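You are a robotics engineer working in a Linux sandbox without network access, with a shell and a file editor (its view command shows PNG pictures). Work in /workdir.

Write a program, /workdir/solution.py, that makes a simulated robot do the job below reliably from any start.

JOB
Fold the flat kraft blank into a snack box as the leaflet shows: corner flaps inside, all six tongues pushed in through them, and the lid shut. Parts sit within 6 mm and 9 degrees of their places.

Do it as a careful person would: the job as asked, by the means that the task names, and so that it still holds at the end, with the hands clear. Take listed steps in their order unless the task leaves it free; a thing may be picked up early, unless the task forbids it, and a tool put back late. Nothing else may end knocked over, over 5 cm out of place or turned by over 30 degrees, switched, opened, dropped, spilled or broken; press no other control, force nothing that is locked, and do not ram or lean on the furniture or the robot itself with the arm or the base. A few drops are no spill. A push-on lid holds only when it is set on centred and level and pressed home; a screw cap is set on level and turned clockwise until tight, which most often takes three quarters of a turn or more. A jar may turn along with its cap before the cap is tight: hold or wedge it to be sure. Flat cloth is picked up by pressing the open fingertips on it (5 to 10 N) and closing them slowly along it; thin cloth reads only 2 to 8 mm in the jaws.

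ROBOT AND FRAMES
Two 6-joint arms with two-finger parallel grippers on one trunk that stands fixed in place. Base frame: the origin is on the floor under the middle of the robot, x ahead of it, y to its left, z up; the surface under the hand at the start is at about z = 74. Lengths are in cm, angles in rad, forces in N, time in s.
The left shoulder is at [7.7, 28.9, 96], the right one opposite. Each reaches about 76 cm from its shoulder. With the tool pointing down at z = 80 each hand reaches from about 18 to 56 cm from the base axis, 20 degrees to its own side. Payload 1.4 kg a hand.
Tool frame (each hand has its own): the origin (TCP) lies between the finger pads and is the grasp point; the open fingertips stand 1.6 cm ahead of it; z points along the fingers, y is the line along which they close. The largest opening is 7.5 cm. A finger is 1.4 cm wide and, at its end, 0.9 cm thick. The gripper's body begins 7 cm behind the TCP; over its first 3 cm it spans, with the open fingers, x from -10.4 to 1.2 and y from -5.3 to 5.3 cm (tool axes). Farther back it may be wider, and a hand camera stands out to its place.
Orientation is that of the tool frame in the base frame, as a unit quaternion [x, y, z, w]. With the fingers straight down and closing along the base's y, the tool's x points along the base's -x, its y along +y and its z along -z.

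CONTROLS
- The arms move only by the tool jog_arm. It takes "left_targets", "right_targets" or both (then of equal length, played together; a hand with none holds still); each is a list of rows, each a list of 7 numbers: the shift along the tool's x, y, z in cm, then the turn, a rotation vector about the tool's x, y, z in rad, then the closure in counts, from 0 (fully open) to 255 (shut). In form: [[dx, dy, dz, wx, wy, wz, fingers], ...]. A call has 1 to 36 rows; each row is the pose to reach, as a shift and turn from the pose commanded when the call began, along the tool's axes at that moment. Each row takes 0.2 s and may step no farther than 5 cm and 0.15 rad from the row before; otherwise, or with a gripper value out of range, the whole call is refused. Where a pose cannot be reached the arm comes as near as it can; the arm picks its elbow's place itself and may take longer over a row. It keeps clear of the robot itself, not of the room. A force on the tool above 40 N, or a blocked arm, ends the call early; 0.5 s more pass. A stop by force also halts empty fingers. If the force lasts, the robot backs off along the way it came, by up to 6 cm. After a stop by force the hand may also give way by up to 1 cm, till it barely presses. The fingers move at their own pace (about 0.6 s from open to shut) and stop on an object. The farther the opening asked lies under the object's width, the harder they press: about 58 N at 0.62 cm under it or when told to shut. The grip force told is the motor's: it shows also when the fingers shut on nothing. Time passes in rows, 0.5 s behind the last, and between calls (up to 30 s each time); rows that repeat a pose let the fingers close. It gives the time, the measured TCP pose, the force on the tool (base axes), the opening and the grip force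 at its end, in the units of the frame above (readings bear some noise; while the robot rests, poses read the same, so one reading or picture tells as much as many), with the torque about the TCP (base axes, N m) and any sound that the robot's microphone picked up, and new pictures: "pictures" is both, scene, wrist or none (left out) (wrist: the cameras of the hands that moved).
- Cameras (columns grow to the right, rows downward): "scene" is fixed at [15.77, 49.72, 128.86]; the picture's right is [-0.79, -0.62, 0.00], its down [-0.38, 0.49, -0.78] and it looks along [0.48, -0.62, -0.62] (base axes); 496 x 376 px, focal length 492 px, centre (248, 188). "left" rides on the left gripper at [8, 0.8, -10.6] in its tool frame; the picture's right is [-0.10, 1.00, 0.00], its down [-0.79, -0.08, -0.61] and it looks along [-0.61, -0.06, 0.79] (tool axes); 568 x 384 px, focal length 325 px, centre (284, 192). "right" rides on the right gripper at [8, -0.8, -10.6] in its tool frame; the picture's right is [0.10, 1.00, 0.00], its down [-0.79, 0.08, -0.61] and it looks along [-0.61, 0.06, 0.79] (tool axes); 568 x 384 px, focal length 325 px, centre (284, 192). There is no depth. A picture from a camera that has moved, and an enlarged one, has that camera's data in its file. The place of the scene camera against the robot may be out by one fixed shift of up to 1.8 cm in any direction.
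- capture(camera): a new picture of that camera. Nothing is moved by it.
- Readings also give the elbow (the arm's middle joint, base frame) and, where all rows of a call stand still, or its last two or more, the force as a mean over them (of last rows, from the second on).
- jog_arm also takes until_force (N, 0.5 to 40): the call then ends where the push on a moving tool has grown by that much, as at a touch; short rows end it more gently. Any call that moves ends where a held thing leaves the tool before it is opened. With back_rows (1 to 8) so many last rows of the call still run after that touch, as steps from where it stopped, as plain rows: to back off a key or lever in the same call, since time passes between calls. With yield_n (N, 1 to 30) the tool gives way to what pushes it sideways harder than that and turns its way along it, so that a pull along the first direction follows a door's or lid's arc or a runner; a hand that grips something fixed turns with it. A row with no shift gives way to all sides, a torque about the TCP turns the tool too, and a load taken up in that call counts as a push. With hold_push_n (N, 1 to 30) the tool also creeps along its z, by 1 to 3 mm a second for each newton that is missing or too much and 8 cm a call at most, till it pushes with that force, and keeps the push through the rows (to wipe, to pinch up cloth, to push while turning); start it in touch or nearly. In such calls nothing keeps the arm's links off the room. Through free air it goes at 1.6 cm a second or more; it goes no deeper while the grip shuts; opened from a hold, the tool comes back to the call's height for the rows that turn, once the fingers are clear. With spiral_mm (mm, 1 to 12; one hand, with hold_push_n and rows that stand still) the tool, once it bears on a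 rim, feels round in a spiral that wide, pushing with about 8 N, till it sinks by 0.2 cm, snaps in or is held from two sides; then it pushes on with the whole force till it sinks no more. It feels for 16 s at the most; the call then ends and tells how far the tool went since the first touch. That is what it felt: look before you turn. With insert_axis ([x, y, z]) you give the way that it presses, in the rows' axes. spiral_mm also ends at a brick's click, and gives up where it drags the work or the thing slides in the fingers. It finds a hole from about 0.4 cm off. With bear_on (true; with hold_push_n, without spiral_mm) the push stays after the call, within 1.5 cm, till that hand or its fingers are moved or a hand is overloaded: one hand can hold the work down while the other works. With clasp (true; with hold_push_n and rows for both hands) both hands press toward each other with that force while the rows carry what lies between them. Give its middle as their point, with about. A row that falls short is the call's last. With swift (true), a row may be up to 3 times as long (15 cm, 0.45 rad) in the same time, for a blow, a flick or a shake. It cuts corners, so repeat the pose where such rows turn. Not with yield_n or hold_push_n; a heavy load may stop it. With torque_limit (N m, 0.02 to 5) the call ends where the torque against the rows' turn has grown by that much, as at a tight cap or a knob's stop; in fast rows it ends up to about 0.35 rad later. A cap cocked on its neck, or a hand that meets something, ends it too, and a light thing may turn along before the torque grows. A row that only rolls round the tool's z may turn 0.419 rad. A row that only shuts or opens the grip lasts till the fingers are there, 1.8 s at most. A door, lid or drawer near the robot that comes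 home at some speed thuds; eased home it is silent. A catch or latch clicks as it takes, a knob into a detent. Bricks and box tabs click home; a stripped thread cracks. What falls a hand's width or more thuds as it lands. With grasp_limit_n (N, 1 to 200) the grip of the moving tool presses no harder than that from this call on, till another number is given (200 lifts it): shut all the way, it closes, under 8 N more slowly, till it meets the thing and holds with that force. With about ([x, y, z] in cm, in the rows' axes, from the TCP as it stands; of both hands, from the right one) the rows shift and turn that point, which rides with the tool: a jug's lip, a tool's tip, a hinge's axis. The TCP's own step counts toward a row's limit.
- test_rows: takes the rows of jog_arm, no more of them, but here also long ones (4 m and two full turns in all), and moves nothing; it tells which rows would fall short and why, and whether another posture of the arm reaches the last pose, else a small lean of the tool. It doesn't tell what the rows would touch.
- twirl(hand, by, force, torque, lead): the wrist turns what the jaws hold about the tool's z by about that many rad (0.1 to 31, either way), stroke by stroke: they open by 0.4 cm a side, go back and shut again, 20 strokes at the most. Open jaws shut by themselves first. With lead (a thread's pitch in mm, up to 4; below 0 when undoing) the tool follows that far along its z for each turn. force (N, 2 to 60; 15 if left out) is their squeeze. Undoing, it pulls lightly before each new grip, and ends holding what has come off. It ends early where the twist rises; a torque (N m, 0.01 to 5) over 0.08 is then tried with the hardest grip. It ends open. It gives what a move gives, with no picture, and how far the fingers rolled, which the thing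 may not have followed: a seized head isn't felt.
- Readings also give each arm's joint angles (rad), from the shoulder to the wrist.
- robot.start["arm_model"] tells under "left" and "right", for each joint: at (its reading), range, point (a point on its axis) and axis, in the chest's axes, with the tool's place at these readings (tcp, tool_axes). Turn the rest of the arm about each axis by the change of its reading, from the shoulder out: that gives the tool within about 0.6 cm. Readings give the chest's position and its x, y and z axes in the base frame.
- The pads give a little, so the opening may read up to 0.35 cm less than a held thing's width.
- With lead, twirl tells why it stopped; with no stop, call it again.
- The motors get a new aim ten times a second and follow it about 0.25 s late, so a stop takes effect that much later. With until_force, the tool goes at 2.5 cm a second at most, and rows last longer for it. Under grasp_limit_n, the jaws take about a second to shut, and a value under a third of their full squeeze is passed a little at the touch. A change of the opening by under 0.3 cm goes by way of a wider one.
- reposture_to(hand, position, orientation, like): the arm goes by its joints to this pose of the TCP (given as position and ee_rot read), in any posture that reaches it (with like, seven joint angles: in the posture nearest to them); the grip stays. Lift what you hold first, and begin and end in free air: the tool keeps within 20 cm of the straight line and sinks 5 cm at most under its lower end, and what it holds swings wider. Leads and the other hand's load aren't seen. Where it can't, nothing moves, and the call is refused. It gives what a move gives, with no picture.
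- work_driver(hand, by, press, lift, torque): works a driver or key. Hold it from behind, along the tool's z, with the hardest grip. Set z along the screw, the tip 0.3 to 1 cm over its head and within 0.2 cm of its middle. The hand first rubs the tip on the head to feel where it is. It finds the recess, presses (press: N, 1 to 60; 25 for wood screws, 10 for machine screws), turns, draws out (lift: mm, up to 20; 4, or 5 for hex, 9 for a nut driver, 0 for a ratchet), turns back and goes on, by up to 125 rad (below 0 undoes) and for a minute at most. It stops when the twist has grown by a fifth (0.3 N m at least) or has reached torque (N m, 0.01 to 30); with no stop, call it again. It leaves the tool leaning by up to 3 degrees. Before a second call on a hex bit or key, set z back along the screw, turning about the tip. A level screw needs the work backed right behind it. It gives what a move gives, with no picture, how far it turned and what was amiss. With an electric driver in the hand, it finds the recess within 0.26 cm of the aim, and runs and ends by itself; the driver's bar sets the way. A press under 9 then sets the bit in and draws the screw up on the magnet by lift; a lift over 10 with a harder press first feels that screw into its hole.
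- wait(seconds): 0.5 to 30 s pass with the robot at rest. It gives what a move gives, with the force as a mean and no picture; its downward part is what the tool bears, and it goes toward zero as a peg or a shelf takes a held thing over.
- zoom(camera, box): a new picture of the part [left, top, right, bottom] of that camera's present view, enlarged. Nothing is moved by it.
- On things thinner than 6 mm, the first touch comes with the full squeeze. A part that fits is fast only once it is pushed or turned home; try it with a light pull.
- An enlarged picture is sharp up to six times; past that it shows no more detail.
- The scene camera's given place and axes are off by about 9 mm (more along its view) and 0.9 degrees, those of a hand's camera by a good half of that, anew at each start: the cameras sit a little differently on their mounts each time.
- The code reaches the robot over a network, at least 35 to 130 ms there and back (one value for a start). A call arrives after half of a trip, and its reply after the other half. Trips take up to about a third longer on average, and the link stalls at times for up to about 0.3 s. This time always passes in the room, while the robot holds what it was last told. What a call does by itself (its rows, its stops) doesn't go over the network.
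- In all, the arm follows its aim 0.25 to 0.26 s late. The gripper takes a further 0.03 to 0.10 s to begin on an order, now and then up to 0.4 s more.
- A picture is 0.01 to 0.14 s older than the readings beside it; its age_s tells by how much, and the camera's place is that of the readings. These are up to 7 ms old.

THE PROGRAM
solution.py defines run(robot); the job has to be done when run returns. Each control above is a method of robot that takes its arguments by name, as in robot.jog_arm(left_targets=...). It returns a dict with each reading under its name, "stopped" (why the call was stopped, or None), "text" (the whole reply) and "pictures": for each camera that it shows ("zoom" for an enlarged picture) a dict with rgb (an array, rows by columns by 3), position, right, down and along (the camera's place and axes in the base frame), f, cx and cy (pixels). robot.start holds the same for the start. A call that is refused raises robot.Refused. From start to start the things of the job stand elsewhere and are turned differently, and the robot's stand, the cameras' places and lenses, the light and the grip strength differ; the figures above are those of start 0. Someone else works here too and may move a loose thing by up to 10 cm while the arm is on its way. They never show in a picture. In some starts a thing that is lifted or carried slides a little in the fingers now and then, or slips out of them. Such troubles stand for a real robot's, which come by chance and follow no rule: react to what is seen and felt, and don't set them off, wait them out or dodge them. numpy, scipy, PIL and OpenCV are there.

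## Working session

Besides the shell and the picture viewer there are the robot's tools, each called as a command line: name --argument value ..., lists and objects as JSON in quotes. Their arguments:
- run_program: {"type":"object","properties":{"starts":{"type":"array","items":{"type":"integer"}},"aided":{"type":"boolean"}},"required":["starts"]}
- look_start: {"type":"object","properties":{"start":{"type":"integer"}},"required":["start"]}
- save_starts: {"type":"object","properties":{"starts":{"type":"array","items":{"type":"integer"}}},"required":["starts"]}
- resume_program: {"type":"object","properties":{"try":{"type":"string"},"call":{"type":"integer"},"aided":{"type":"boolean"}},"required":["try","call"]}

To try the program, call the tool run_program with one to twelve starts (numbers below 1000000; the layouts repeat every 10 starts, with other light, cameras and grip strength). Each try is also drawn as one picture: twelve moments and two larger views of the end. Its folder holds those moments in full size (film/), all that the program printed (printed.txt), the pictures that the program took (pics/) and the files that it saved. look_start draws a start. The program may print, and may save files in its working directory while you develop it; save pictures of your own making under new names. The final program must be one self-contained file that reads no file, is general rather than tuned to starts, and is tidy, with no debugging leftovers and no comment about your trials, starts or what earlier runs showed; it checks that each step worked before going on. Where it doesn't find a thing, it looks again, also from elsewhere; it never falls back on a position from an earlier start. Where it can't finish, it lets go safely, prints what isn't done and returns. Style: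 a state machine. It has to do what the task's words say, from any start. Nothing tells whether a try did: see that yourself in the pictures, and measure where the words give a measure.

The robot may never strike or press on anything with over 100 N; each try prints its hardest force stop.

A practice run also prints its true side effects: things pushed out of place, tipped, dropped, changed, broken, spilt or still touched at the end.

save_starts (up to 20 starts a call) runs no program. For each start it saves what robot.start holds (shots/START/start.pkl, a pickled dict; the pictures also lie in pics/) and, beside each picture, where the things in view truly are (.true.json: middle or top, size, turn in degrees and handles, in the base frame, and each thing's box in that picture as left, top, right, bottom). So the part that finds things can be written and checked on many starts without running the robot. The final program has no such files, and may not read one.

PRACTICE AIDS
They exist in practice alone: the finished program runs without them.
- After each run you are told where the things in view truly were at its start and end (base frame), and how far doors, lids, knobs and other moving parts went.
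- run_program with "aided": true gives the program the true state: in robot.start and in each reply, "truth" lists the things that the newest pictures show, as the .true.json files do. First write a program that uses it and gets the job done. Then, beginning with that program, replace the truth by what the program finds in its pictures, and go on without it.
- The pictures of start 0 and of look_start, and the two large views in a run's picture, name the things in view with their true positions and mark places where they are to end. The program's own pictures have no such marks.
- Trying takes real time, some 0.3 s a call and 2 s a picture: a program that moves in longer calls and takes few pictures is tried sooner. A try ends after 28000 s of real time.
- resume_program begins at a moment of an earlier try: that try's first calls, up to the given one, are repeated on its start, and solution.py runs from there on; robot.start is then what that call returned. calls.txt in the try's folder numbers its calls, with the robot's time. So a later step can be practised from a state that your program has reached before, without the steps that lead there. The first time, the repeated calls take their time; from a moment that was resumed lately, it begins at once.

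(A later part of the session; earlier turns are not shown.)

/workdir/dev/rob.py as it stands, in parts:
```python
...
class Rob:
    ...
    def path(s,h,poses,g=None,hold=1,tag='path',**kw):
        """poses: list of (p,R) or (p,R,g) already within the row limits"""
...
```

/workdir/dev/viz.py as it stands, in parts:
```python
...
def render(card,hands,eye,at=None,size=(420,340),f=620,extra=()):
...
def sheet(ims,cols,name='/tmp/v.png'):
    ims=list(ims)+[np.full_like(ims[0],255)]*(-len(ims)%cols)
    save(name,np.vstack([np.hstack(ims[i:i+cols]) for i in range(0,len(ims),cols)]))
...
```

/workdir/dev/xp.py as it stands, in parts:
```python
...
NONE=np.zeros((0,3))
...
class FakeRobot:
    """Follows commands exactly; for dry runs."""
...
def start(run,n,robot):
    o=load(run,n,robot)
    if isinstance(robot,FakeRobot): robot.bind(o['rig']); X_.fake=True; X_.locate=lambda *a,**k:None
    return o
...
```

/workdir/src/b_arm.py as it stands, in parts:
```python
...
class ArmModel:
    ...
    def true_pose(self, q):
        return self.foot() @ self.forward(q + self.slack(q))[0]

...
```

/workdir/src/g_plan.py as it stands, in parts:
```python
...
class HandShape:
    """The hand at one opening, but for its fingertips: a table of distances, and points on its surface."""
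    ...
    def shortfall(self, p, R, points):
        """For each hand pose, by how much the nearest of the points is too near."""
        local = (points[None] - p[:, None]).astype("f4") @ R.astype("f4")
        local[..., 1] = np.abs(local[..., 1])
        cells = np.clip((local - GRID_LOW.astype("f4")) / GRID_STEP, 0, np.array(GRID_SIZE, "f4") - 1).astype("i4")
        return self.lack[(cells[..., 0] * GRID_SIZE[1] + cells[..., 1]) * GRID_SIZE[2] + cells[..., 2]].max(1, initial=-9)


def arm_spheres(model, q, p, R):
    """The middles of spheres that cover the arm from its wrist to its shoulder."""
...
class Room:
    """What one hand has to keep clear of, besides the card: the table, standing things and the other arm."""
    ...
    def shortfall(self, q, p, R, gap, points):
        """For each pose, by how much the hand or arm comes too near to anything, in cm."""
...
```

```bash
cd /workdir; cat src/a_geom.py src/c_card.py src/e_motion.py
```

```text
import cv2
import numpy as np
from scipy.ndimage import gaussian_filter1d, maximum_filter1d
from scipy.sparse.csgraph import dijkstra
from scipy.spatial.transform import Rotation

# ---------------------------------------------------------------- geometry

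X, Y, Z = np.eye(3)
TABLE = 74.0


def vec(*parts):
    return np.array(parts, float)


def unit(v):
    v = np.asarray(v, float)
    return v / np.linalg.norm(v)


def skew(v):
    return np.array([[0, -v[2], v[1]], [v[2], 0, -v[0]], [-v[1], v[0], 0.0]])


def rot(v):
    """The rotation matrix of a rotation vector."""
    angle = np.linalg.norm(v)
    if angle < 1e-12:
        return np.eye(3)
    k = skew(np.asarray(v) / angle)
    return np.eye(3) + np.sin(angle) * k + (1 - np.cos(angle)) * k @ k


def rotvec(matrix):
    return Rotation.from_matrix(matrix).as_rotvec()


def turn(axis, degrees):
    return rot(unit(axis) * np.radians(degrees))


class Pose:
    """A rigid frame. `a @ b` chains frames, or carries points out of frame a."""

    def __init__(self, p=(0, 0, 0), R=np.eye(3)):
        self.p, self.R = np.array(p, float), np.array(R, float)

    def __matmul__(self, other):
        if isinstance(other, Pose):
            return Pose(self.p + self.R @ other.p, self.R @ other.R)
        return np.asarray(other, float) @ self.R.T + self.p

    def inv(self):
        return Pose(-self.R.T @ self.p, self.R.T)

    def shifted(self, by):
        return Pose(self.p + by, self.R)

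    def backed(self, distance):
        return self.shifted(-distance * self.R[:, 2])

    def toward(self, other, share):
        return Pose(self.p + share * (other.p - self.p), self.R @ rot(share * rotvec(self.R.T @ other.R)))

    def gap(self, other):
        return np.linalg.norm(other.p - self.p), np.linalg.norm(rotvec(self.R.T @ other.R))


def hinge(point, axis, degrees):
    R = turn(axis, degrees)
    return Pose(point - R @ point, R)


def aim(z, x=None, y=None):
    """Tool axes with the fingers along z, and x or y as near as can be to the one given."""
    z = unit(z)
    if x is None:
        x = np.cross(y, z)
    x = unit(x - z * np.dot(x, z))
    return np.c_[x, np.cross(z, x), z]
from b_arm import *  # DEV

# ---------------------------------------------------------------- the card

# The blank's plan, in cm: the origin is the middle of the floor, x runs to the right wall, y to the lid.
# Each part has its parent, a point of its crease, the way it lies from there and its rectangle.
PARTS = {
    "floor": (None, (0, 0), (0, 0), (-6.9, 6.9, -5.7, 5.7)),
    "front": ("floor", (0, -5.7), (0, -1), (-6.77, 6.77, -12.0, -5.7)),
    "back": ("floor", (0, 5.7), (0, 1), (-6.77, 6.77, 5.7, 12.1)),
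    "lid": ("back", (0, 12.1), (0, 1), (-7.53, 7.53, 12.1, 23.9)),
    "lip": ("lid", (0, 23.9), (0, 1), (-7.38, 7.38, 23.9, 26.8)),
}
SIDES = {"L": -1, "R": 1}
HOLES, TONGUES = {}, {}


def d_shape(middle, way, width, length):
    """The outline of a hole or tongue, from the middle of its straight side."""
    middle, way, radius = vec(*middle), vec(*way), width / 2
    across = vec(way[1], -way[0]) * radius
    arc = [middle + way * (length - radius + radius * np.sin(a)) + across * np.cos(a)
           for a in np.linspace(0, np.pi, 9)]
    return np.array([middle + across] + arc + [middle - across])


def add_side(n, s):
    for name, parent, near, far, low, high in (
            ("wall", "floor", 6.9, 13.2, -5.7, 5.7), ("frontflap", "front", 6.77, 12.27, -11.9, -5.85),
            ("backflap", "back", 6.77, 10.17, 5.85, 11.9), ("skirt", "lid", 7.53, 10.43, 12.4, 23.88),
            ("lidflap", "lip", 7.38, 11.0, 24.02, 26.77)):
        PARTS[name + n] = (parent, (s * near, (low + high) / 2), (s, 0), (*sorted((s * near, s * far)), low, high))
    for name, parent, x, y, width, length in (
            ("fronttongue", "wall", 12.37, -3.9, 1.84, 1.71), ("backtongue", "wall", 12.37, 3.9, 1.84, 1.71),
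            ("lidtongue", "skirt", 9.86, 21.72, 1.46, 1.35)):
        PARTS[name + n] = (parent + n, (s * x, y), (-s, 0), None)
        TONGUES[name + n] = d_shape((s * x, y), (-s, 0), width, length)
    HOLES["frontflap" + n] = d_shape((s * 8.57, -11.39), (0, 1), 2.1, 2.04)
    HOLES["backflap" + n] = d_shape((s * 8.57, 11.39), (0, -1), 2.1, 2.04)
    HOLES["lidflap" + n] = d_shape((s * 9.54, 26.37), (0, -1), 1.7, 1.65)


for side_name, side_sign in SIDES.items():
    add_side(side_name, side_sign)
NAMES = list(PARTS)
PANELS = [name for name in NAMES if PARTS[name][3]]
AS_CUT = dict.fromkeys(NAMES, 0.0) | dict.fromkeys(("front", "wallL", "wallR", "skirtL", "skirtR", "lip"), 12.0)


def creases_to(name):
    return [name] + creases_to(PARTS[name][0]) if PARTS[name][0] else []


MOVED_BY = np.array([[crease in creases_to(name) for crease in NAMES] for name in NAMES], float)


class Card:
    """The card's state: the pose of its floor and the angle of every crease, in degrees."""

    def __init__(self, pose, angles):
        self.pose, self.angles = pose, dict(angles)
        self.frames, self.creases = {"floor": pose}, {"floor": (pose.p, np.zeros(3))}
        for name in NAMES[1:]:
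            parent, point, way, _ = PARTS[name]
            point, axis, frame = vec(*point, 0), vec(way[1], -way[0], 0), self.frames[parent]
            self.frames[name] = frame @ hinge(point, axis, angles[name])
            self.creases[name] = (frame @ point, frame.R @ axis)

    def folded(self, **angles):
        return Card(self.pose, self.angles | angles)

    def moved(self, pose):
        return Card(pose, self.angles)

    def corners(self, name):
        x0, x1, y0, y1 = PARTS[name][3]
        return self.frames[name] @ [(x0, y0, 0), (x1, y0, 0), (x1, y1, 0), (x0, y1, 0)]

    def hides(self, eye, points, margin=0.12):
        """Which points lie behind a panel, seen from the eye."""
        hidden = np.zeros(len(points), bool)
        for name in PANELS:
            x0, x1, y0, y1 = PARTS[name][3]
            back = self.frames[name].inv()
            start, ends = back @ eye, back @ points
            crossing = (start[2] * ends[:, 2] < 0) & (np.abs(ends[:, 2]) > 0.06)
            share = start[2] / np.where(crossing, start[2] - ends[:, 2], 1)
            x, y = (start[:2] + (ends[:, :2] - start[:2]) * share[:, None]).T
            hidden |= crossing & (x > x0 - margin) & (x < x1 + margin) & (y > y0 - margin) & (y < y1 + margin)
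        return hidden

    def edge_points(self):
        """Points along all edges and creases, and the direction of the line at each."""
        R = np.array([self.frames[name].R for name in NAMES])[EDGE_PART]
        p = np.array([self.frames[name].p for name in NAMES])[EDGE_PART]
        return np.einsum("nij,nj->ni", R, EDGE_POINT) + p, np.einsum("nij,nj->ni", R, EDGE_WAY)


RIM, CREASE, SLIT = range(3)


def trace_edges():
    rows = []

    def line(name, a, b, kind, trim=0.0):
        a, b = vec(*a, 0), vec(*b, 0)
        length = np.linalg.norm(b - a) - 2 * trim
        count = max(1, round(length / 0.35))
        rows.extend((NAMES.index(name), kind, *(a + unit(b - a) * (trim + (k + 0.5) * length / count)), *unit(b - a))
                    for k in range(count))

    def on_crease(name, middle, axis):
        _, point, way, _ = PARTS[name]
        return way[axis] != 0 and abs(middle[axis] - point[axis]) < 0.01

    for name in PANELS:
        x0, x1, y0, y1 = PARTS[name][3]
        ring = [(x0, y0), (x1, y0), (x1, y1), (x0, y1), (x0, y0)]
        for a, b in zip(ring, ring[1:]):
            middle, axis = (vec(*a) + b) / 2, int(a[1] == b[1])
            if on_crease(name, middle, axis):
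                line(name, a, b, CREASE, 0.12)
            elif not any(PARTS[child][0] == name and on_crease(child, middle, axis) for child in PANELS):
                line(name, a, b, RIM, 0.12)
    for name, outline in HOLES.items():
        for a, b in zip(outline, np.roll(outline, 1, 0)):
            line(name, a, b, RIM)
    for name, outline in TONGUES.items():
        for a, b in zip(outline, outline[1:]):
            line(name, a, b, SLIT)
            line(PARTS[name][0], b, a, SLIT)
    rows = np.array(rows)
    return rows[:, 0].astype(int), rows[:, 1].astype(int), rows[:, 2:5], rows[:, 5:8]


EDGE_PART, EDGE_KIND, EDGE_POINT, EDGE_WAY = trace_edges()
from d_vision import *  # DEV

# ---------------------------------------------------------------- moving

SHUT, OPEN, WIDEST = 0.0, 7.5, 7.5
FRICTION = vec(2, 5.5, 3.5, 4.5, 3.5, 3.3) / 1000  # How far each joint trails its command, in rad.
STIFFNESS = vec(80, 80, 80, 10, 10, 10) * 100  # Of each joint, in N cm a rad.


class Trouble(Exception):
    """A step did not go as planned."""


class Hand:
    """One arm: its model, what it was last told and what it last read."""

    def __init__(self, name, reply):
        self.name, self.model = name, ArmModel(1 if name == "left" else -1)
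        self.read(reply)
        self.resync()
        self.gap = OPEN

    def read(self, reply):
        self.reading = Pose(reply[self.name + "_position"],
                            Rotation.from_quat(reply[self.name + "_ee_rot"]).as_matrix())
        q = np.delete(vec(*reply[self.name + "_joint angles"]), 2)
        pose, points, axes = self.model.forward(q)
        tcp = pose.backed(TIP).p
        slopes = np.cross(axes, tcp - points).T
        self.q = q + slopes.T @ np.linalg.solve(slopes @ slopes.T + 100 * np.eye(3), self.reading.p - tcp)
        self.opening, self.force = reply[self.name + "_opening"], vec(*reply[self.name + "_force"])

    def resync(self):
        self.sent, self.goal, self.trim = self.reading, self.q, np.zeros(6)
        self.push = self.pushing = np.zeros(3)

    @property
    def pose(self):
        return self.model.true_pose(self.q)

    @property
    def target(self):
        return self.model.true_pose(self.goal)

    def joints_for(self, pose):
        q = self.model.joints_for(pose)
        if q is None:
            raise Trouble(f"the {self.name} hand cannot reach {pose.p.round(1)}")
        return q

    def row(self, q, gap):
        """Take the next aim, led by what friction holds back. Gives the TCP's pose and the closure."""
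        moving = np.clip(np.abs(q - self.goal) / FRICTION, 0, 1)
        self.trim = self.trim + moving * (np.sign(q - self.goal) * FRICTION - self.trim)
        self.goal, self.gap = q, gap
        self.pushing = self.pushing + np.clip(self.push - self.pushing, -1.5, 1.5)
        lead = self.trim + self.levers(q) @ self.pushing / STIFFNESS
        return self.model.forward(q + lead)[0].backed(TIP), 255 * (1 - gap / WIDEST)

    def levers(self, q):
        pose, points, axes = self.model.forward(q)
        return np.cross(axes, pose.p - points)

    def felt(self):
        """The force with which the fingertips push, from how far the joints trail their command."""
        behind = self.model.inverse(self.sent.backed(-TIP).p, self.sent.R) - self.trim - self.q
        return np.linalg.lstsq(self.levers(self.q), STIFFNESS * behind, rcond=None)[0]

    def line(self, poses, step=1.0, gap=None):
        """Joint angles and openings along straight lines through the poses."""
        track, last = [], self.target
        for pose in poses:
            shift, angle = last.gap(pose)
            count = max(1, int(np.ceil(max(shift / step, angle / min(0.11, 0.1 * step)))))
            track += [self.joints_for(last.toward(pose, (k + 1) / count)) for k in range(count)]
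            last = pose
        return [(q, self.gap if gap is None else gap) for q in track]

    def swing(self, joints, gap=None):
        """Joint angles and openings along straight lines in joint space."""
        whole, start = [], self.goal
        for end in joints:
            count = 1
            while True:
                track = [start + (end - start) * k / count for k in range(count + 1)]
                poses = [self.model.forward(q)[0] for q in track]
                worst = max(max(shift / 3.2, angle / 0.125) for shift, angle in map(Pose.gap, poses, poses[1:]))
                if worst <= 1:
                    break
                count = max(count + 1, int(count * worst))
            whole, start = whole + track[1:] + [end], end
        return [(q, self.gap if gap is None else gap) for q in whole]


class Rig:
    """The robot with its two hands and three cameras."""

    def __init__(self, robot):
        self.robot = robot
        self.left, self.right = self.hands = Hand("left", robot.start), Hand("right", robot.start)
        self.sounds = []
        for hand in self.hands:
            hand.model.mount = hand.reading.backed(-TIP).inv() @ stated_pose(robot.start["pictures"][hand.name])

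    def other(self, hand):
        return self.right if hand is self.left else self.left

    def call(self, control, **arguments):
        reply = getattr(self.robot, control)(**arguments)
        if "left_position" in reply:
            for hand in self.hands:
                hand.read(reply)
        return reply

    def play(self, tracks, rest=0, **options):
        """Run the hands along their tracks together. A shorter track waits at its end."""
        count = max(map(len, tracks.values())) + rest
        for first in range(0, count, 36):
            targets = {}
            for hand, track in tracks.items():
                back, rows = hand.sent.inv(), []
                for k in range(first, min(first + 36, count)):
                    hand.sent, closure = hand.row(*track[min(k, len(track) - 1)])
                    shift = back @ hand.sent
                    rows.append([*map(float, shift.p), *map(float, rotvec(shift.R)), int(round(closure))])
                targets[hand.name + "_targets"] = rows
            reply = self.call("jog_arm", **targets, **options)
            if reply["stopped"] or "out of reach" in reply["text"]:
                for hand in tracks:
                    hand.resync()
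                raise Trouble(f"a move ended early: {reply['stopped'] or reply['text']}")
        return reply

    def move(self, hand, *poses, step=1.0, gap=None, rest=0):
        return self.play({hand: hand.line(poses, step, gap)}, rest)

    def swing(self, hand, pose, gap=None, rest=0):
        return self.play({hand: hand.swing([hand.joints_for(pose)], gap)}, rest)

    def grip(self, hand, gap, **options):
        return self.play({hand: [(hand.goal, gap)]}, 1, **options)

    def press(self, hand, force):
        """Let a hand that touches something push on it with this force from now on."""
        hand.push = np.array(force, float)
        self.play({hand: [(hand.goal, hand.gap)]}, int(np.abs(hand.push - hand.pushing).max() / 1.5))

    def settle(self, hand, within=0.08, tries=3):
        """Lead the command until the hand has come to its goal."""
        for _ in range(tries):
            if np.linalg.norm(hand.target.p - hand.pose.p) < within:
                break
            hand.trim = np.clip(hand.trim + 0.9 * (hand.goal - hand.q), -0.03, 0.03)
            self.play({hand: [(hand.goal, hand.gap)]})

    def picture(self, camera, box=None):
        if box is None:
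            return self.call("capture", camera=camera)["pictures"][camera]
        return self.call("zoom", camera=camera, box=[int(edge) for edge in box])["pictures"]["zoom"]

    def view(self, hand, box=None):
        return View(self.picture(hand.name, box), hand.model.camera(hand.q))
```

```bash
cd /workdir; cat src/g_plan.py dev/xp.py dev/devkit.py
```

```text
from f_calib import *  # DEV

# ---------------------------------------------------------------- keeping clear

TIP_HALF, TIP_THICK, TIP_LENGTH = 0.7, 0.9, 1.3
# The steps of a finger behind its tip: least x, most x, thickness, and from where to where along z.
FINGER_STEPS = ((-3.3, 0.7, 1.05, -3.0, -TIP_LENGTH), (-4.8, 0.7, 1.7, -4.7, -3.0),
                (-7.8, 0.8, 2.4, -6.4, -4.7), (-10.4, 1.0, 2.8, -8.1, -6.4))
# The body, the motor, the camera's bar and the camera: least x, most x, half width, and from where to where along z.
BODY_BLOCKS = ((-10.4, 1.2, 5.3, -11.6, -8.1), (-7.5, -1.3, 3.1, -18.0, -11.6),
               (-1.3, 7.0, 1.5, -14.5, -11.5), (6.2, 10.8, 2.9, -15.8, -11.4))
GRID_LOW, GRID_STEP, GRID_SIZE = vec(-15, 0, -22), 0.2, (150, 55, 130)
ARM_RADII = vec(3.4, 4, 4, 4.6, 4.3, 4.3, 4.3, 5.5, 4.5, 4.5, 4.5)
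BENCH = vec(14.2, 90.5)  # The front and the top of what the arms stand on.


def wanted_room(z):
    """The clearance that a part of the hand should have, by its place along the fingers."""
    return 0.3 + 0.09 * np.abs(z)


class HandShape:
    """The hand at one opening, but for its fingertips: a table of distances, and points on its surface."""

    known = {}

    @classmethod
    def of(cls, gap):
        gap = round(2 * gap) / 2
        if gap not in cls.known:
            cls.known[gap] = cls(gap)
        return cls.known[gap]

    def __init__(self, gap):
        boxes = [((x0, gap / 2, z0), (x1, gap / 2 + t, z1)) for x0, x1, t, z0, z1 in FINGER_STEPS]
        boxes += [((x0, -half, z0), (x1, half, z1)) for x0, x1, half, z0, z1 in BODY_BLOCKS]
        axes = np.ix_(*(GRID_LOW[k] + GRID_STEP * (np.arange(GRID_SIZE[k], dtype="f4") + 0.5) for k in range(3)))
        distance, skin, corners = np.inf, [], []
        for low, high in boxes:
            x, y, z = (np.maximum(low[k] - axes[k], axes[k] - high[k]) for k in range(3))
            outside = np.sqrt(np.maximum(x, 0) ** 2 + np.maximum(y, 0) ** 2 + np.maximum(z, 0) ** 2)
            distance = np.minimum(distance, outside + np.minimum(np.maximum(np.maximum(x, y), z), 0))
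            grid = np.stack(np.meshgrid(*(np.linspace(a, b, int((b - a) / 1.6) + 2) for a, b in zip(low, high))), -1)
            ends = ((grid == low) | (grid == high)).sum(-1)
            skin.append(grid[ends > 0])
            corners.append(grid[ends == 3])
        self.lack = (wanted_room(axes[2]) - distance).astype("f4").ravel()
        skin.append([(0, gap / 2 + 0.3, 0)])
        self.skin, self.corners = (np.unique(np.vstack([np.vstack(v), np.vstack(v) * (1, -1, 1)]), axis=0)
                                   for v in (skin, corners))

    def shortfall(self, p, R, points):
        """For each hand pose, by how much the nearest of the points is too near."""
        local = (points[None] - p[:, None]).astype("f4") @ R.astype("f4")
        local[..., 1] = np.abs(local[..., 1])
        cells = np.clip((local - GRID_LOW.astype("f4")) / GRID_STEP, 0, np.array(GRID_SIZE, "f4") - 1).astype("i4")
        return self.lack[(cells[..., 0] * GRID_SIZE[1] + cells[..., 1]) * GRID_SIZE[2] + cells[..., 2]].max(1, initial=-9)


def arm_spheres(model, q, p, R):
    """The middles of spheres that cover the arm from its wrist to its shoulder."""
    angles = q - JOINT_SQUARE
    swing, pitches = -model.side * angles[:, :1], np.cumsum(angles[:, 1:4], 1).T[..., None]
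    out = np.cos(swing) * X + np.sin(swing) * Y
    ahead, up = np.cos(pitches) * out - np.sin(pitches) * Z, np.sin(pitches) * out + np.cos(pitches) * Z
    wrist, shoulder = p + R @ WRIST_IN_HAND, vec(6, 30 * model.side, 96) + 2 * out
    return np.stack([wrist, wrist + 8 * ahead[2] - 0.5 * up[2], wrist + 5 * ahead[2] + 4 * up[2]]
                    + [wrist + WRIST_DROP * up[2] - 6 * k * ahead[1] for k in range(4)]
                    + [shoulder + UPPER_ARM * k / 4 * up[0] for k in (4, 3, 2, 1)], 1)


def spread_card():
    """Points over all panels, each with the distance from the fingertips within which it counts."""
    rows = []
    for name in PANELS:
        x0, x1, y0, y1 = PARTS[name][3]
        nx, ny = 4 * int((x1 - x0) / 1.4 + 1), 4 * int((y1 - y0) / 1.4 + 1)
        for i in range(nx + 1):
            for j in range(ny + 1):
                level = (i % 2 + j % 2 == 0) + (i % 4 + j % 4 == 0) + (i in (0, nx) or j in (0, ny))
                rows.append((NAMES.index(name), x0 + (x1 - x0) * i / nx, y0 + (y1 - y0) * j / ny, 0,
                             (4.5, 9, 99, 99)[level]))
    rows = np.array(rows)
    return rows[:, 0].astype(int), rows[:, 1:4], rows[:, 4]


SKIN_PART, SKIN_POINT, SKIN_RANGE = spread_card()


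def card_skin(card, near, without=()):
    R = np.array([card.frames[name].R for name in NAMES])[SKIN_PART]
    points = np.einsum("nij,nj->ni", R, SKIN_POINT) + np.array([card.frames[name].p for name in NAMES])[SKIN_PART]
    wanted = ~np.isin(SKIN_PART, [NAMES.index(name) for name in without])
    return points[wanted & (np.linalg.norm(points - near, axis=1) < SKIN_RANGE)]


class Room:
    """What one hand has to keep clear of, besides the card: the table, standing things and the other arm."""

    def __init__(self, hand, things, other=None, other_q=None, other_gap=0):
        self.model, self.things, self.spheres = hand.model, things, np.full((len(ARM_RADII), 3), 999.0)
        if other is not None:
            pose = other.model.true_pose(other_q)
            self.things = np.vstack([things, pose @ HandShape.of(other_gap).skin])
            self.spheres = arm_spheres(other.model, other_q[None], pose.p[None], pose.R[None])[0]

    def joints(self, p, R):
        back = self.model.foot().inv()
        return self.model.inverse(back @ p, back.R @ R) - self.model.cal[ZEROS]

    def shortfall(self, q, p, R, gap, points):
        """For each pose, by how much the hand or arm comes too near to anything, in cm."""
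        shape, middle = HandShape.of(gap), p.mean(0)
        points = np.vstack([points, self.things])
        points = points[np.linalg.norm(points - middle, axis=1) < 32 + np.ptp(p, axis=0).max()]
        heights = p[:, 2:] + R[:, 2] @ shape.corners.T - TABLE
        arm = arm_spheres(self.model, q, p, R)
        body = np.concatenate([arm, (p[:, None] + (R @ [(-4.4, -7.5, -1.5, 8.5), (0,) * 4,
                                                        (-14, -9, -9, -13.5)]).transpose(0, 2, 1))], 1)
        radii = np.r_[ARM_RADII, 3.5, 5.5, 5.5, 3]
        between = np.linalg.norm(body[:, :, None] - self.spheres, axis=3) - radii[:, None] - ARM_RADII
        near = np.linalg.norm(arm[:, :5, None] - points[::5], axis=3).min(2, initial=99) - ARM_RADII[:5]
        bench = np.linalg.norm(np.maximum(body[..., ::2] - BENCH, 0), axis=2) - radii - 3 * (np.arange(len(radii)) == 0)
        return np.max([shape.shortfall(p, R, points), (wanted_room(shape.corners[:, 2]) - heights).max(1),
                       3 * (2 - bench.min(1)), 10 * (-1.2 - q[:, 3]),
                       2 - between.min((1, 2)), 2 - near.min(1), (2 + TABLE + ARM_RADII - arm[..., 2]).max(1)], 0)


class Touch:
    """A station of a stroke: the card as it then is, and where the fingertips are to be.

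    With a normal, the tips stand on the plane through the point. `finger` picks one finger of an open hand.
    The tool's axes are those of the stroke, turned by `ride`."""

    def __init__(self, card, point, normal=None, gap=SHUT, finger=0, back=0.0, ride=np.eye(3), without=()):
        self.card, self.point, self.normal, self.ride = card, point, normal, ride
        self.gap, self.finger, self.back, self.without = gap, finger, back, without

    def place(self, axes):
        R = self.ride @ axes
        p = self.point - R[..., 2] * self.back - R[..., 1] * self.finger * (self.gap + TIP_THICK) / 2
        if self.normal is not None:
            half = vec(TIP_HALF, TIP_THICK / 2 if self.finger else TIP_THICK + self.gap / 2, 0)
            p = p + (np.abs(self.normal @ R) @ half)[..., None] * self.normal
        return p, R

    def pose(self, axes):
        return Pose(*self.place(axes))


def spread_axes():
    """Tool axes spread over all the ways in which a hand may be held."""
    count = 230
    height = np.linspace(-0.998, 0.25, count)
    around = 2.39996 * np.arange(count)
    ways = np.c_[np.sqrt(1 - height ** 2) * np.cos(around), np.sqrt(1 - height ** 2) * np.sin(around), height]
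    return np.array([aim(way, x=(-1, 0.01, 0.02)) @ turn(Z, roll) for way in ways for roll in range(0, 360, 20)])


ALL_AXES = spread_axes()
PINCH_AXES = np.array([turn(Z, angle) @ aim(X, y=way) for angle in range(0, 360, 5) for way in (Z, -Z)])


def stroke_cost(room, touches, R, liking):
    """The cost of a stroke with each of the tool axes R, and its worst shortfall of clearance."""
    cost, worst = np.zeros(len(R)) + liking(R), np.full(len(R), -np.inf)
    places = [touch.place(R) for touch in touches]
    joints = [room.joints(*place) for place in places]
    spare = np.min([np.minimum(q - JOINT_LOW, JOINT_HIGH - q).min(1) for q in joints], 0)
    stretch = np.min([q[:, 2] for q in joints], 0)
    cost += np.where(spare > 0.07, 3 * np.maximum(0.25 - spare, 0) + np.maximum(0.7 - stretch, 0), np.inf)
    for k in np.argsort([min(k % 3, 1) for k in range(len(touches))], kind="stable"):
        live = np.flatnonzero(cost + 3 * np.maximum(worst, 0) < np.min(cost) + 8)
        worst[np.setdiff1d(np.arange(len(R)), live)] = np.inf
        if len(live):
            touch = touches[k]
            lack = room.shortfall(joints[k][live], places[k][0][live], places[k][1][live], touch.gap,
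                                  card_skin(touch.card, touch.point, touch.without))
            worst[live] = np.maximum(worst[live], lack)
    return cost + 3 * np.maximum(worst, 0) + 0.3 * np.maximum(worst, -1), worst


def best_axes(room, touches, liking=lambda R: 0, choices=ALL_AXES, refine=True):
    """The tool axes with which a stroke is best made, its cost and its worst shortfall of clearance."""
    random = np.random.default_rng(0)
    for spread in (0.12, 0.05, 0) if refine else (0,):
        cost, worst = stroke_cost(room, touches, choices, liking)
        order = np.argsort(cost)[:5]
        best = choices[order[0]], cost[order[0]], worst[order[0]]
        wobble = Rotation.from_rotvec(random.normal(0, spread, (30, 3)) * (np.arange(30) > 0)[:, None]).as_matrix()
        choices = (wobble[:, None] @ choices[order]).reshape(-1, 3, 3)
    return best


def find_way(room, start, end, gap, card):
    """Joint angles from which to which the arm swings to get from start to end without touching anything."""
    model, random = room.model, np.random.default_rng(0)

    def lack(joints):
        poses = [model.true_pose(q) for q in joints]
        p, R = np.array([pose.p for pose in poses]), np.array([pose.R for pose in poses])
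        points = card_skin(card, p[p[:, 2].argmin()])
        tips = p[:, None] + R[:, None, :, 1] * vec(-0.5, 0.5)[:, None] * gap
        near = np.linalg.norm(tips[:, :, None] - points, axis=3).min((1, 2))
        return np.max([room.shortfall(np.array(joints), p, R, gap, points), 1.8 - near, TABLE + 1.5 - p[:, 2]], 0)

    def free(a, b):
        count = int(np.abs(nodes[a] - nodes[b]) @ LEVERS / 1.5) + 2
        joints = nodes[a] + np.linspace(0, 1, count)[:, None] * (nodes[b] - nodes[a])
        allowed = np.max([ends[k] - np.abs(joints - nodes[k]) @ LEVERS / 12 for k in (0, 1)], 0)
        return np.all(lack(joints) < np.maximum(allowed, 0) + 0.15)

    def offer(q):
        if q is not None and lack([q])[0] < np.maximum(ends - np.abs(q - nodes[:2]) @ LEVERS / 12, 0).max():
            nodes.append(q)

    nodes, ends = [start, end], lack([start, end]) + 0.2
    for attempt in range(7):
        for _ in range(30):
            share = random.choice([0, 1, random.uniform()], p=(0.35, 0.35, 0.3))
            near = model.true_pose(start + share * (end - start))
            reach = random.uniform(2, 9 + 4 * attempt)
            pose = near.backed(reach * random.uniform()).shifted(reach * (random.uniform() * Z + random.normal(0, 0.2, 3)))
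            q = model.joints_for(Pose(pose.p, rot(random.normal(0, 0.02 * reach, 3)) @ pose.R), 0.08)
            offer(q)
            if q is not None and attempt > 1:
                offer(q - np.eye(6)[0] * random.uniform(0.1, 0.6))
        lengths = np.abs(np.array(nodes)[:, None] - nodes) @ LEVERS + 3
        if attempt == 0:
            verdicts = {}
        for pair, verdict in verdicts.items():
            lengths[pair] *= verdict
        for _ in range(150):
            before = dijkstra(lengths, indices=0, return_predecessors=True)[1]
            if before[1] < 0:
                break
            way = [1]
            while way[0]:
                way.insert(0, before[way[0]])
            for a, b in zip(way, way[1:]):
                if (a, b) not in verdicts:
                    verdicts[a, b] = verdicts[b, a] = free(a, b)
                if not verdicts[a, b]:
                    lengths[a, b] = lengths[b, a] = 0
                    break
            else:
                return [nodes[k] for k in way[1:]]
    return None


LEVERS = vec(40, 35, 30, 22, 18, 9)  # About how far the hand moves with each joint, in cm a rad.
"""Experiment helpers."""
from viz import *
NONE=np.zeros((0,3))
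def collar(x,y):
    a=np.linspace(0,6.28,60); return np.array([(x+7.7*np.cos(t),y+7.7*np.sin(t),z) for t in a for z in (75.5,77.4)])
class X_:
    def __init__(s,rig,card,things=NONE): s.rig,s.card,s.things=rig,card,things; s.L,s.R=rig.hands
    def room(s,h,q=None,gap=None):
        o=s.rig.other(h); return Room(h,s.things,o,o.goal if q is None else q,o.gap if gap is None else gap)
    def plan(s,h,touches,room=None,**kw):
        r=best_axes(room or s.room(h),touches,**kw); print('  plan',h.name,descr(touches[0].ride@r[0],s.card.pose),'cost %.2f lack %.2f'%r[1:]); return r[0]
    def go(s,h,pose,gap=SHUT):
        w=find_way(s.room(h),h.goal,h.joints_for(pose),max(gap,h.gap),s.card)
        if w is None: raise Trouble('no way')
        s.rig.play({h:h.swing(w,gap)})
    def run(s,h,touches,A,step=1.,rest=0):
        tr=[]; g=h.goal
        for t in touches:
            tr+=h.line([t.pose(A)],step,t.gap); h.goal=tr[-1][0]
        h.goal=g
        return s.rig.play({h:tr},rest)
    def look(s,*names,cams=('scene',),update=True):
        n=s.rig.robot.n+1
        for c in cams: s.rig.picture(c)
        t=s.rig.robot.fresh(n); b=s.rig.robot.box
        if update: s.card=s.card.folded(**t)
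        return ' '.join(f'{k}={t.get(k,"?")}' for k in names)+(f" box={b[0]['centre']} {b[0]['yaw']} t{b[0]['tilt']}" if b and b[1]>=n else '')
    def locate(s,cams,spread=5):
        vs=[s.rig.view(h) for h in cams]
        f=Fit(s.card,vs,(.5,.5,.02,.05,.05,3),{n:spread for n in PANELS},(.03,.03,.03,.1,.1,.1)); s.card=f.card
        print('  locate',f.card.pose.p,np.degrees(rotvec(f.card.pose.R)),f.support(),{n:round(float(a),1) for n,a in f.card.angles.items() if abs(a)>15})
        for k,v in enumerate(vs): save(f'loc_{s.rig.robot.n}_{k}.png',draw(v,f.card,1.5))
    def adopt(s,off):
        b=s.rig.robot.box
        if b: s.card=s.card.moved(Pose(vec(*b[0]['centre'][:2],74.03)+vec(*off,0),turn(Z,b[0]['yaw'])))
    def where(s,h): return s.card.pose.inv()@h.pose.p
    def show(s,name,eyes=((-45,-10,30),)):
        sheet([render(s.card,[(h.pose,h.gap) for h in s.rig.hands],e) for e in eyes],len(eyes),name)
def sweep(card,name,angles,point,side=-1,**kw):
    out=[]
    for a in angles:
        c=card.folded(**{name:a}); F=c.frames[name]; out.append(Touch(c,F@(*point,.05*side),side*F.R[:,2],**kw))
    return out
def carry(card,name,angles,point,**kw):
    out=[]
    for a in angles:
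        c=card.folded(**{name:a}); F=c.frames[name]; out.append(Touch(c,F@(*point,0),ride=F.R,without=(name,),**kw))
    return out
class FakeRobot:
    """Follows commands exactly; for dry runs."""
    Refused=RuntimeError
    def __init__(s): s.start={}; s.hands=None; s.fake=True
    def bind(s,rig):
        s.rig=rig; s.P={h.name:h.sent for h in rig.hands}; s.g={h.name:h.gap for h in rig.hands}; s.frames=[]
    def reply(s):
        r=dict(stopped=None,text='',pictures={})
        for h in s.rig.hands:
            n=h.name; P=s.P[n]; T=P.backed(-TIP); q=h.model.inverse(T.p,T.R)
            r.update({n+'_position':P.p,n+'_ee_rot':Rotation.from_matrix(P.R).as_quat(),n+'_joint angles':np.insert(q,2,0),n+'_opening':s.g[n],n+'_force':np.zeros(3)})
        return r
    def jog_arm(s,**k):
        for n in ('left','right'):
            rows=k.get(n+'_targets')
            if rows: r=rows[-1]; s.P[n]=s.P[n]@Pose(r[:3],rot(np.array(r[3:6]))); s.g[n]=7.5*(1-r[6]/255)
        return s.reply()
    def wait(s,**k): return s.reply()
    def capture(s,camera,**k): return dict(stopped=None,text='',pictures={camera:None,'zoom':None})
    zoom=capture
def start(run,n,robot):
    o=load(run,n,robot)
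    if isinstance(robot,FakeRobot): robot.bind(o['rig']); X_.fake=True; X_.locate=lambda *a,**k:None
    return o
X_.fake=False; SHOTS=[]
def shot(x,eye=(-45,-10,30)):
    if X_.fake: SHOTS.append(render(x.card,[(h.pose,h.gap) for h in x.rig.hands],eye))
import h_work
from h_work import Work,held,grid,lower_finger,ONE_FINGER,MIRROR
def aer(s,R):
    h=type('H',(),dict(model=type('M',(),dict(side=1))))
    R=R if s>0 else MIRROR@R@MIRROR; z=R[:,2]; az=np.degrees(np.arctan2(z[1],z[0])); el=np.degrees(np.arcsin(-z[2])); r=held(h,az,el,0).T@R
    return tuple(int(round(v)) for v in (az,el,np.degrees(np.arctan2(r[1,0],r[0,0]))))
h_work.aer=aer
class W_(Work):
    look=X_.look; adopt=X_.adopt; where=X_.where; show=X_.show
    def locate(s,*a,**k): return X_.locate(s,*a,**k)
def suf(h): return 'R' if h.model.side>0 else 'L'
"""Development helpers: logging proxy, snapshots for resume_program, overlays."""
import sys,os,pickle,glob,time
sys.path.insert(0,'/workdir/src')
import numpy as np, cv2
np.set_printoptions(precision=2,suppress=True,linewidth=220)
TN={'kraft snack box front wall':'front','kraft snack box back wall':'back','kraft snack box lid':'lid','kraft snack box lid lip':'lip'}
for s,n in (('left','L'),('right','R')):
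    for a,b in (('wall','wall'),('front corner flap','frontflap'),('back corner flap','backflap'),('lid skirt','skirt'),('lid corner flap','lidflap'),('front tongue','fronttongue'),('back tongue','backtongue'),('lid tongue','lidtongue')):
        TN[f'kraft snack box {s} {a}']=b+n
class Proxy:
    def __init__(s,robot,n=0):
        s.r=robot; s.start=robot.start; s.Refused=robot.Refused; s.n=n; s.truth={}; s.box=None; s.note(robot.start)
    def note(s,r):
        for t in r.get('truth',[]) or []:
            if t['name'] in TN: s.truth[TN[t['name']]]=(t['now'],s.n)
            elif t['name']=='kraft snack box': s.box=(t,s.n)
    def __getattr__(s,k):
        def f(**kw):
            r=getattr(s.r,k)(**kw); s.n+=1; s.note(r)
            if k not in('capture','zoom','test_rows'):
                ex=[l for l in r['text'].split('\n') if l and not l.startswith(('left_','right_','time_s','chest','left joints','right joints'))]
                if r['stopped'] or ex: print('  NOTE',s.n,r['stopped'],ex)
            return r
        return f
    def __getstate__(s): return {'n':s.n}
    def __setstate__(s,d): s.__dict__.update(d)
    def fresh(s,since):
        return {k:v for k,(v,n) in s.truth.items() if n>=since}
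def snap(obj,rig,name=''):
    pickle.dump(obj,open(f'snap_{rig.robot.n}.pkl','wb')); print(f'SNAP {os.path.basename(os.getcwd())} call {rig.robot.n} {name}')
def load(run,n,robot):
    obj=pickle.load(open(f'/workdir/runs/{run}/snap_{n}.pkl','rb'))
    rig=obj['rig'] if isinstance(obj,dict) else obj.rig
    for h in rig.hands:
        if not hasattr(h,'push'): h.push=h.pushing=np.zeros(3)
    rig.robot=Proxy(robot,n); return obj
def draw(view,card,scale=1.0):
    from c_card import EDGE_KIND
    im=cv2.resize(view.rgb,None,fx=scale,fy=scale,interpolation=cv2.INTER_CUBIC)
    idx,_,px,_,seen=view.lines(card)
    for i,u,ok in zip(idx,px,view.inside(px,seen,0)):
        u=(u+.5)*scale-.5
        if ok: cv2.circle(im,(int(u[0]*16),int(u[1]*16)),12,[(255,0,0),(0,0,255),(0,160,0)][EDGE_KIND[i]],-1,cv2.LINE_AA,4)
    return im
def save(name,im): cv2.imwrite(name,im[...,::-1])
def tr(rig,*names,cams=('scene',)):
    n=rig.robot.n+1
    for c in cams: rig.picture(c)
    t=rig.robot.fresh(n)
    b=rig.robot.box
    return ' '.join(f'{k}={t.get(k,"?")}' for k in names)+(f" box={b[0]['centre']} {b[0]['yaw']} t{b[0]['tilt']}" if b and b[1]>=n else '')
```

resume_program --try "033_start7" --call 227 --aided true

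```text
start 7: the program crashed; ended at 346 s after 1 calls; force stops 0; side effects: none; picture: runs/037_start7/film.png
truly, at the start (base frame, cm): kraft snack box middle [44.6, -4.2, 74.0], turned -1.0 degrees; kraft snack box left back tongue middle [33.1, 0.0, 75.0], turned to -0.0 degrees (shut 65.0, open 0.0); kraft snack box left lid skirt middle [36.1, 13.9, 74.3], turned to 12.0 degrees (shut 90.0, open 0.0); kraft snack box left back corner flap middle [36.3, 4.5, 74.0], turned to 0.0 degrees (shut 90.0, open 0.0); kraft snack box left lid tongue middle [35.9, 17.7, 74.4], turned to -0.0 degrees (shut 36.0, open 0.0); kraft snack box left front corner flap middle [34.7, -12.6, 74.7], turned to -0.0 degrees (shut 90.0, open 0.0); kraft snack box left front tongue middle [32.9, -7.8, 75.0], turned to -0.0 degrees (shut 65.0, open 0.0); kraft snack box left lid corner flap middle [36.1, 21.2, 74.3], turned to -0.0 degrees (shut 90.0, open 0.0); kraft snack box left wall middle [34.7, -4.0, 74.7], turned to 11.9 degrees (shut 90.0, open 0.0); kraft snack box front wall middle [44.3, -13.0, 74.7], turned to 11.8 degrees (shut 90.0, open 0.0); kraft snack box lid middle [45.0, 13.7, 74.0], turned to -0.0 degrees (shut 90.0, open 0.0); kraft snack box back wall middle [44.8, 4.7, 74.0], turned to -0.0 degrees (shut 90.0, open 0.0); large gold collar middle [43.5, -30.0, 75.7], turned -90.0 degrees; kraft snack box lid lip middle [45.2, 21.0, 74.4], turned to 12.0 degrees (shut 90.0, open 0.0); kraft snack box right front corner flap middle [54.0, -13.1, 74.7], turned to -0.0 degrees (shut 90.0, open 0.0); kraft snack box right back corner flap middle [53.2, 4.0, 74.0], turned to 0.0 degrees (shut 90.0, open 0.0)
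truly, at the end (base frame, cm): kraft snack box middle [42.2, 1.2, 74.1], turned 94.0 degrees; kraft snack box left wall middle [42.9, -8.4, 75.4], turned to 24.5 degrees (shut 90.0, open 0.0); kraft snack box left front corner flap middle [51.0, -5.1, 77.3], turned to 86.5 degrees (shut 90.0, open 0.0); kraft snack box left back tongue middle [39.2, -10.3, 76.2], turned to -0.0 degrees (shut 65.0, open 0.0); kraft snack box left front tongue middle [46.9, -9.7, 76.1], turned to -0.0 degrees (shut 65.0, open 0.0); kraft snack box front wall middle [51.0, 1.8, 74.4], turned to 7.7 degrees (shut 90.0, open 0.0); kraft snack box back wall middle [33.4, 0.5, 74.1], turned to -2.2 degrees (shut 90.0, open 0.0); kraft snack box left back corner flap middle [34.4, -7.9, 74.2], turned to 0.5 degrees (shut 90.0, open 0.0); kraft snack box right front corner flap middle [50.0, 8.5, 77.3], turned to 89.6 degrees (shut 90.0, open 0.0); kraft snack box right front tongue middle [45.3, 13.0, 75.0], turned to -0.0 degrees (shut 65.0, open 0.0); kraft snack box right wall middle [41.5, 11.0, 74.7], turned to 11.7 degrees (shut 90.0, open 0.0); kraft snack box right back tongue middle [37.5, 12.4, 75.1], turned to -0.0 degrees (shut 65.0, open 0.0); kraft snack box right back corner flap middle [33.2, 9.0, 74.1], turned to 0.1 degrees (shut 90.0, open 0.0); kraft snack box lid middle [24.4, -0.1, 72.8], turned to -10.0 degrees (shut 90.0, open 0.0); kraft snack box left lid skirt middle [25.0, -9.0, 73.2], turned to 12.0 degrees (shut 90.0, open 0.0); kraft snack box right lid skirt middle [23.8, 8.8, 73.1], turned to 12.0 degrees (shut 90.0, open 0.0)
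truly, parts that move: kraft snack box left back tongue turns from 65 (shut) to 0 (open) degrees: -0 at the start, -0 to -0 on the way, -0 at the end; kraft snack box left lid skirt turns from 90 (shut) to 0 (open) degrees: 12 at the start, 12 to 12 on the way, 12 at the end; kraft snack box left back corner flap turns from 90 (shut) to 0 (open) degrees: 0 at the start, 0 to 0.5 on the way, 0.5 at the end; kraft snack box left lid tongue turns from 36 (shut) to 0 (open) degrees: -0 at the start, -0 to -0 on the way, -0 at the end; kraft snack box left front corner flap turns from 90 (shut) to 0 (open) degrees: -0 at the start, -0 to 86.5 on the way, 86.5 at the end; kraft snack box left front tongue turns from 65 (shut) to 0 (open) degrees: -0 at the start, -0 to -0 on the way, -0 at the end; kraft snack box left lid corner flap turns from 90 (shut) to 0 (open) degrees: -0 at the start, -0 to -0 on the way, -0 at the end; kraft snack box left wall turns from 90 (shut) to 0 (open) degrees: 11.9 at the start, 11.9 to 24.5 on the way, 24.5 at the end
fold wallR (np.float64(-1.15), array([-1.47]), 80, 45)
   choose right (-15, 75, 0) -0.3 -0.9
  NOTE 228 None ['right hand out of reach, approached as far as the arm can: row 5 (row 5: the arm would meet the other arm; short by 0.5 cm and 0.017 rad)']
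Traceback (most recent call last):
  File "solution.py", line 40, in run
    fold(w,L,'wallR',0,(-3,0),120,65); relook(w)
    ~~~~^^^^^^^^^^^^^^^^^^^^^^^^^^^^^
  File "solution.py", line 17, in fold
    w.pin(o,pin,B); w.go(h,beside[0].pose(I3)); w.follow(h,beside[1:2],I3,rest=1)
    ~~~~~^^^^^^^^^
  File "/workdir/src/h_work.py", line 63, in pin
    self.go(hand, touch.pose(axes).shifted(3 * Z), touch.gap)
    ~~~~~~~^^^^^^^^^^^^^^^^^^^^^^^^^^^^^^^^^^^^^^^^^^^^^^^^^^
  File "/workdir/src/h_work.py", line 54, in go
    self.rig.play({hand: hand.swing(way, gap)})
    ~~~~~~~~~~~~~^^^^^^^^^^^^^^^^^^^^^^^^^^^^^^
  File "/workdir/src/e_motion.py", line 131, in play
    raise Trouble(f"a move ended early: {reply['stopped'] or reply['text']}")
e_motion.Trouble: a move ended early: time_s: 346.1
left_position: [44.06, 12.89, 89.1]
left_ee_rot: [0.359, 0.911, -0.078, 0.189]
left_force: [2.4, -0.8, 0.0]
left_moment: [0.03, -0.03, 0.05]
left_opening: 0.0
left_gripper_force: 38.8
left_joint angles: [0.398, 0.403, 0.0, 1.702, 0.649, 1.428, -0.323]
left_elbow: [17.38, 25.22, 120.39]
right_position: [42.46, -1.79, 79.68]
right_ee_rot: [-0.151, 0.979, 0.017, 0.135]
right_force: [-8.2, -5.6, 0.6]
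right_moment: [-0.02, -0.09, 0.04]
right_opening: 0.0
right_gripper_force: 28.7
right_joint angles: [0.663, 0.805, 0.0, 1.426, 0.656, 1.67, 0.344]
right_elbow: [22.56, -16.97, 114.24]
right hand out of reach, approached as far as the arm can: row 5 (row 5: the arm would meet the other arm; short by 0.5 cm and 0.017 rad)
right joints allow a turn about the tool's z of: [1.745, 0.0]
chest position: [-0.01, 0.0, 96.01]
chest axes: [[1.0, 0.0, 0.0], [0.0, 1.0, 0.0], [0.0, 0.0, 1.0]]
```

```bash
cd /workdir; cat dev/clearlib.py dev/fit_clear2.py | head -70; cat > /tmp/t.py <<'E'
import sys; sys.path.insert(0,'/workdir/dev')
from xp import *
o=start('033_start7',227,FakeRobot()); rig=o['rig']; w=o['w']; L,R=rig.hands
qL=np.delete(vec(0.398, 0.403, 0.0, 1.702, 0.649, 1.428, -0.323),2); qR=np.delete(vec(0.663, 0.805, 0.0, 1.426, 0.656, 1.67, 0.344),2)
room=Room(R,NONE,L,qL,0); P=R.model.true_pose(qR)
print(room.shortfall(qR[None],P.p[None],P.R[None],0,np.zeros((1,3))))
a=arm_spheres(R.model,qR[None],P.p[None],P.R[None])[0]; PL=L.model.true_pose(qL); b=arm_spheres(L.model,qL[None],PL.p[None],PL.R[None])[0]
print((np.linalg.norm(a[:,None]-b,axis=2)-ARM_RADII[:,None]-ARM_RADII).min())
sl=PL@HandShape.of(0).skin; sr=P@HandShape.of(0).skin
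d=np.linalg.norm(sl[:,None]-sr,axis=2); i,j=np.unravel_index(d.argmin(),d.shape); print(d.min(),HandShape.of(0).skin[i],HandShape.of(0).skin[j])
w.rig.left.q=qL; 
sheet([render(w.card,[(PL,0),(P,0)],e) for e in ((-45,-10,30),(45,0,20))],2,'/tmp/v.png')
E
python3 /tmp/t.py
```

```text
"""Samples for mapping the robot's own clearance check."""
import sys; sys.path.insert(0,'/workdir/dev')
from xp import *
M=[ArmModel(1),ArmModel(-1)]
for m in M: m.cal[:]=0
rng=np.random.default_rng(1)
def okq(q,mg=.08): return not np.isnan(q).any() and (q>JOINT_LOW+mg).all() and (q<JOINT_HIGH-mg).all()
def rand_pose(k,c,spread):
    while True:
        el=np.radians(rng.uniform(5,90)); az=rng.uniform(-np.pi,np.pi)
        R=aim(vec(np.cos(el)*np.cos(az),np.cos(el)*np.sin(az),-np.sin(el)),x=(-1,.01,.02))@turn(Z,rng.uniform(0,360))
        p=c+rng.normal(0,1,3)*spread; q=M[k].inverse(p,R)
        if okq(q): return Pose(p,R),q
def cloud(k,q,gap):
    P=M[k].forward(q)[0]; s=arm_spheres(M[k],q[None],P.p[None],P.R[None])[0]; sk=P@HandShape.of(gap).skin[::2]
    return np.vstack([sk,s]),np.r_[np.zeros(len(sk)),ARM_RADII]
def dist(ql,qr,g):
    a,ra=cloud(0,ql,g[0]); b,rb=cloud(1,qr,g[1]); return (np.linalg.norm(a[:,None]-b,axis=2)-ra[:,None]-rb).min()
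def bench(k,q,g):
    a,r=cloud(k,q,g); return (np.linalg.norm(np.maximum(a[:,::2]-vec(13,90),0),axis=1)-r)[:-2].min()
home=[M[0].inverse(vec(30,30,92),DOWN),M[1].inverse(vec(30,-30,92),DOWN)]
import sys; sys.path.insert(0,'/workdir/dev')
from clearlib import *
from scipy.optimize import least_squares
data=pickle.load(open('/workdir/dev/clear_data.pkl','rb'))
data+=[([vec(1.044,0.421,1.887,0.379,1.983,-0.37),vec(0.387,1.309,0.424,1.417,1.58,0.375)],[2.5,0],True)]*3
def frames(k,q):
    m=M[k]; F=[]; P=Pose()
    for pt,ax,a in zip(m.points,m.axes,q-JOINT_SQUARE): P=P@hinge(pt,ax,np.degrees(a)); F.append(P)
    return F
# spheres: link, x, z at the square posture, radius
S0=np.array([(4,32.5,121,3.6),(3,38.5,121,3.6),(3,41,121,3.2),(3,36.5,126,3),(2,32.5,128.4,4.6),(2,27.5,128.4,4),(2,22.6,128.4,4),(2,17.7,128.4,4),(2,12.8,127,4),(1,8,122.4,5),(1,8,116,4.5),(1,8,109,4.5)],float)
pre=[]
for qs,g,hit in data:
    F=[frames(k,qs[k]) for k in (0,1)]; sk=[]
    for k in (0,1):
        s=HandShape.of(g[k]).skin; sk.append(M[k].forward(qs[k])[0]@s[s[:,0]<1.3])
    hh=np.linalg.norm(sk[0][::2,None]-sk[1][::2],axis=2).min()
    pre.append((F,sk,hh,hit))
def dists(S,mg):
    out=[]
    for F,sk,hh,hit in pre:
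        C=[np.array([F[k][int(l)]@vec(x,30*(1-2*k),z) for l,x,z,r in S]) for k in (0,1)]; r=S[:,3]
        d=min(hh-mg,(np.linalg.norm(C[0][:,None]-C[1],axis=2)-r[:,None]-r).min()-mg,*[(np.linalg.norm(sk[k][::2,None]-C[1-k],axis=2)-r).min()-mg for k in (0,1)])
        out.append(d)
    return np.array(out)
hit=np.array([p[3] for p in pre]); d=dists(S0,.5); keep=hit|(d<2); pre=[p for p,k in zip(pre,keep) if k]; hit=hit[keep]
def f(v):
    S=S0.copy(); S[:,1:]+=v[:-1].reshape(-1,3); d=dists(S,v[-1]); return np.r_[np.where(hit,d*np.where(d>0,2,1),np.minimum(d,0)),v[:-1]*.3]
r=least_squares(f,np.r_[np.zeros(S0[:,1:].size),.5],max_nfev=12,diff_step=None,x_scale=1.)
S=S0.copy(); S[:,1:]+=r.x[:-1].reshape(-1,3); print(S,r.x[-1]); d=dists(S,r.x[-1]); print(np.percentile(d[hit],[0,10,50,90,97,100]),d[-1],np.percentile(d[~hit],[0,3,10,50]))
[2.31]
5.6949061292579355
3.3433016619993907 [-10.4  -5.3  -8.1] [ -7.5   3.1 -18. ]
```

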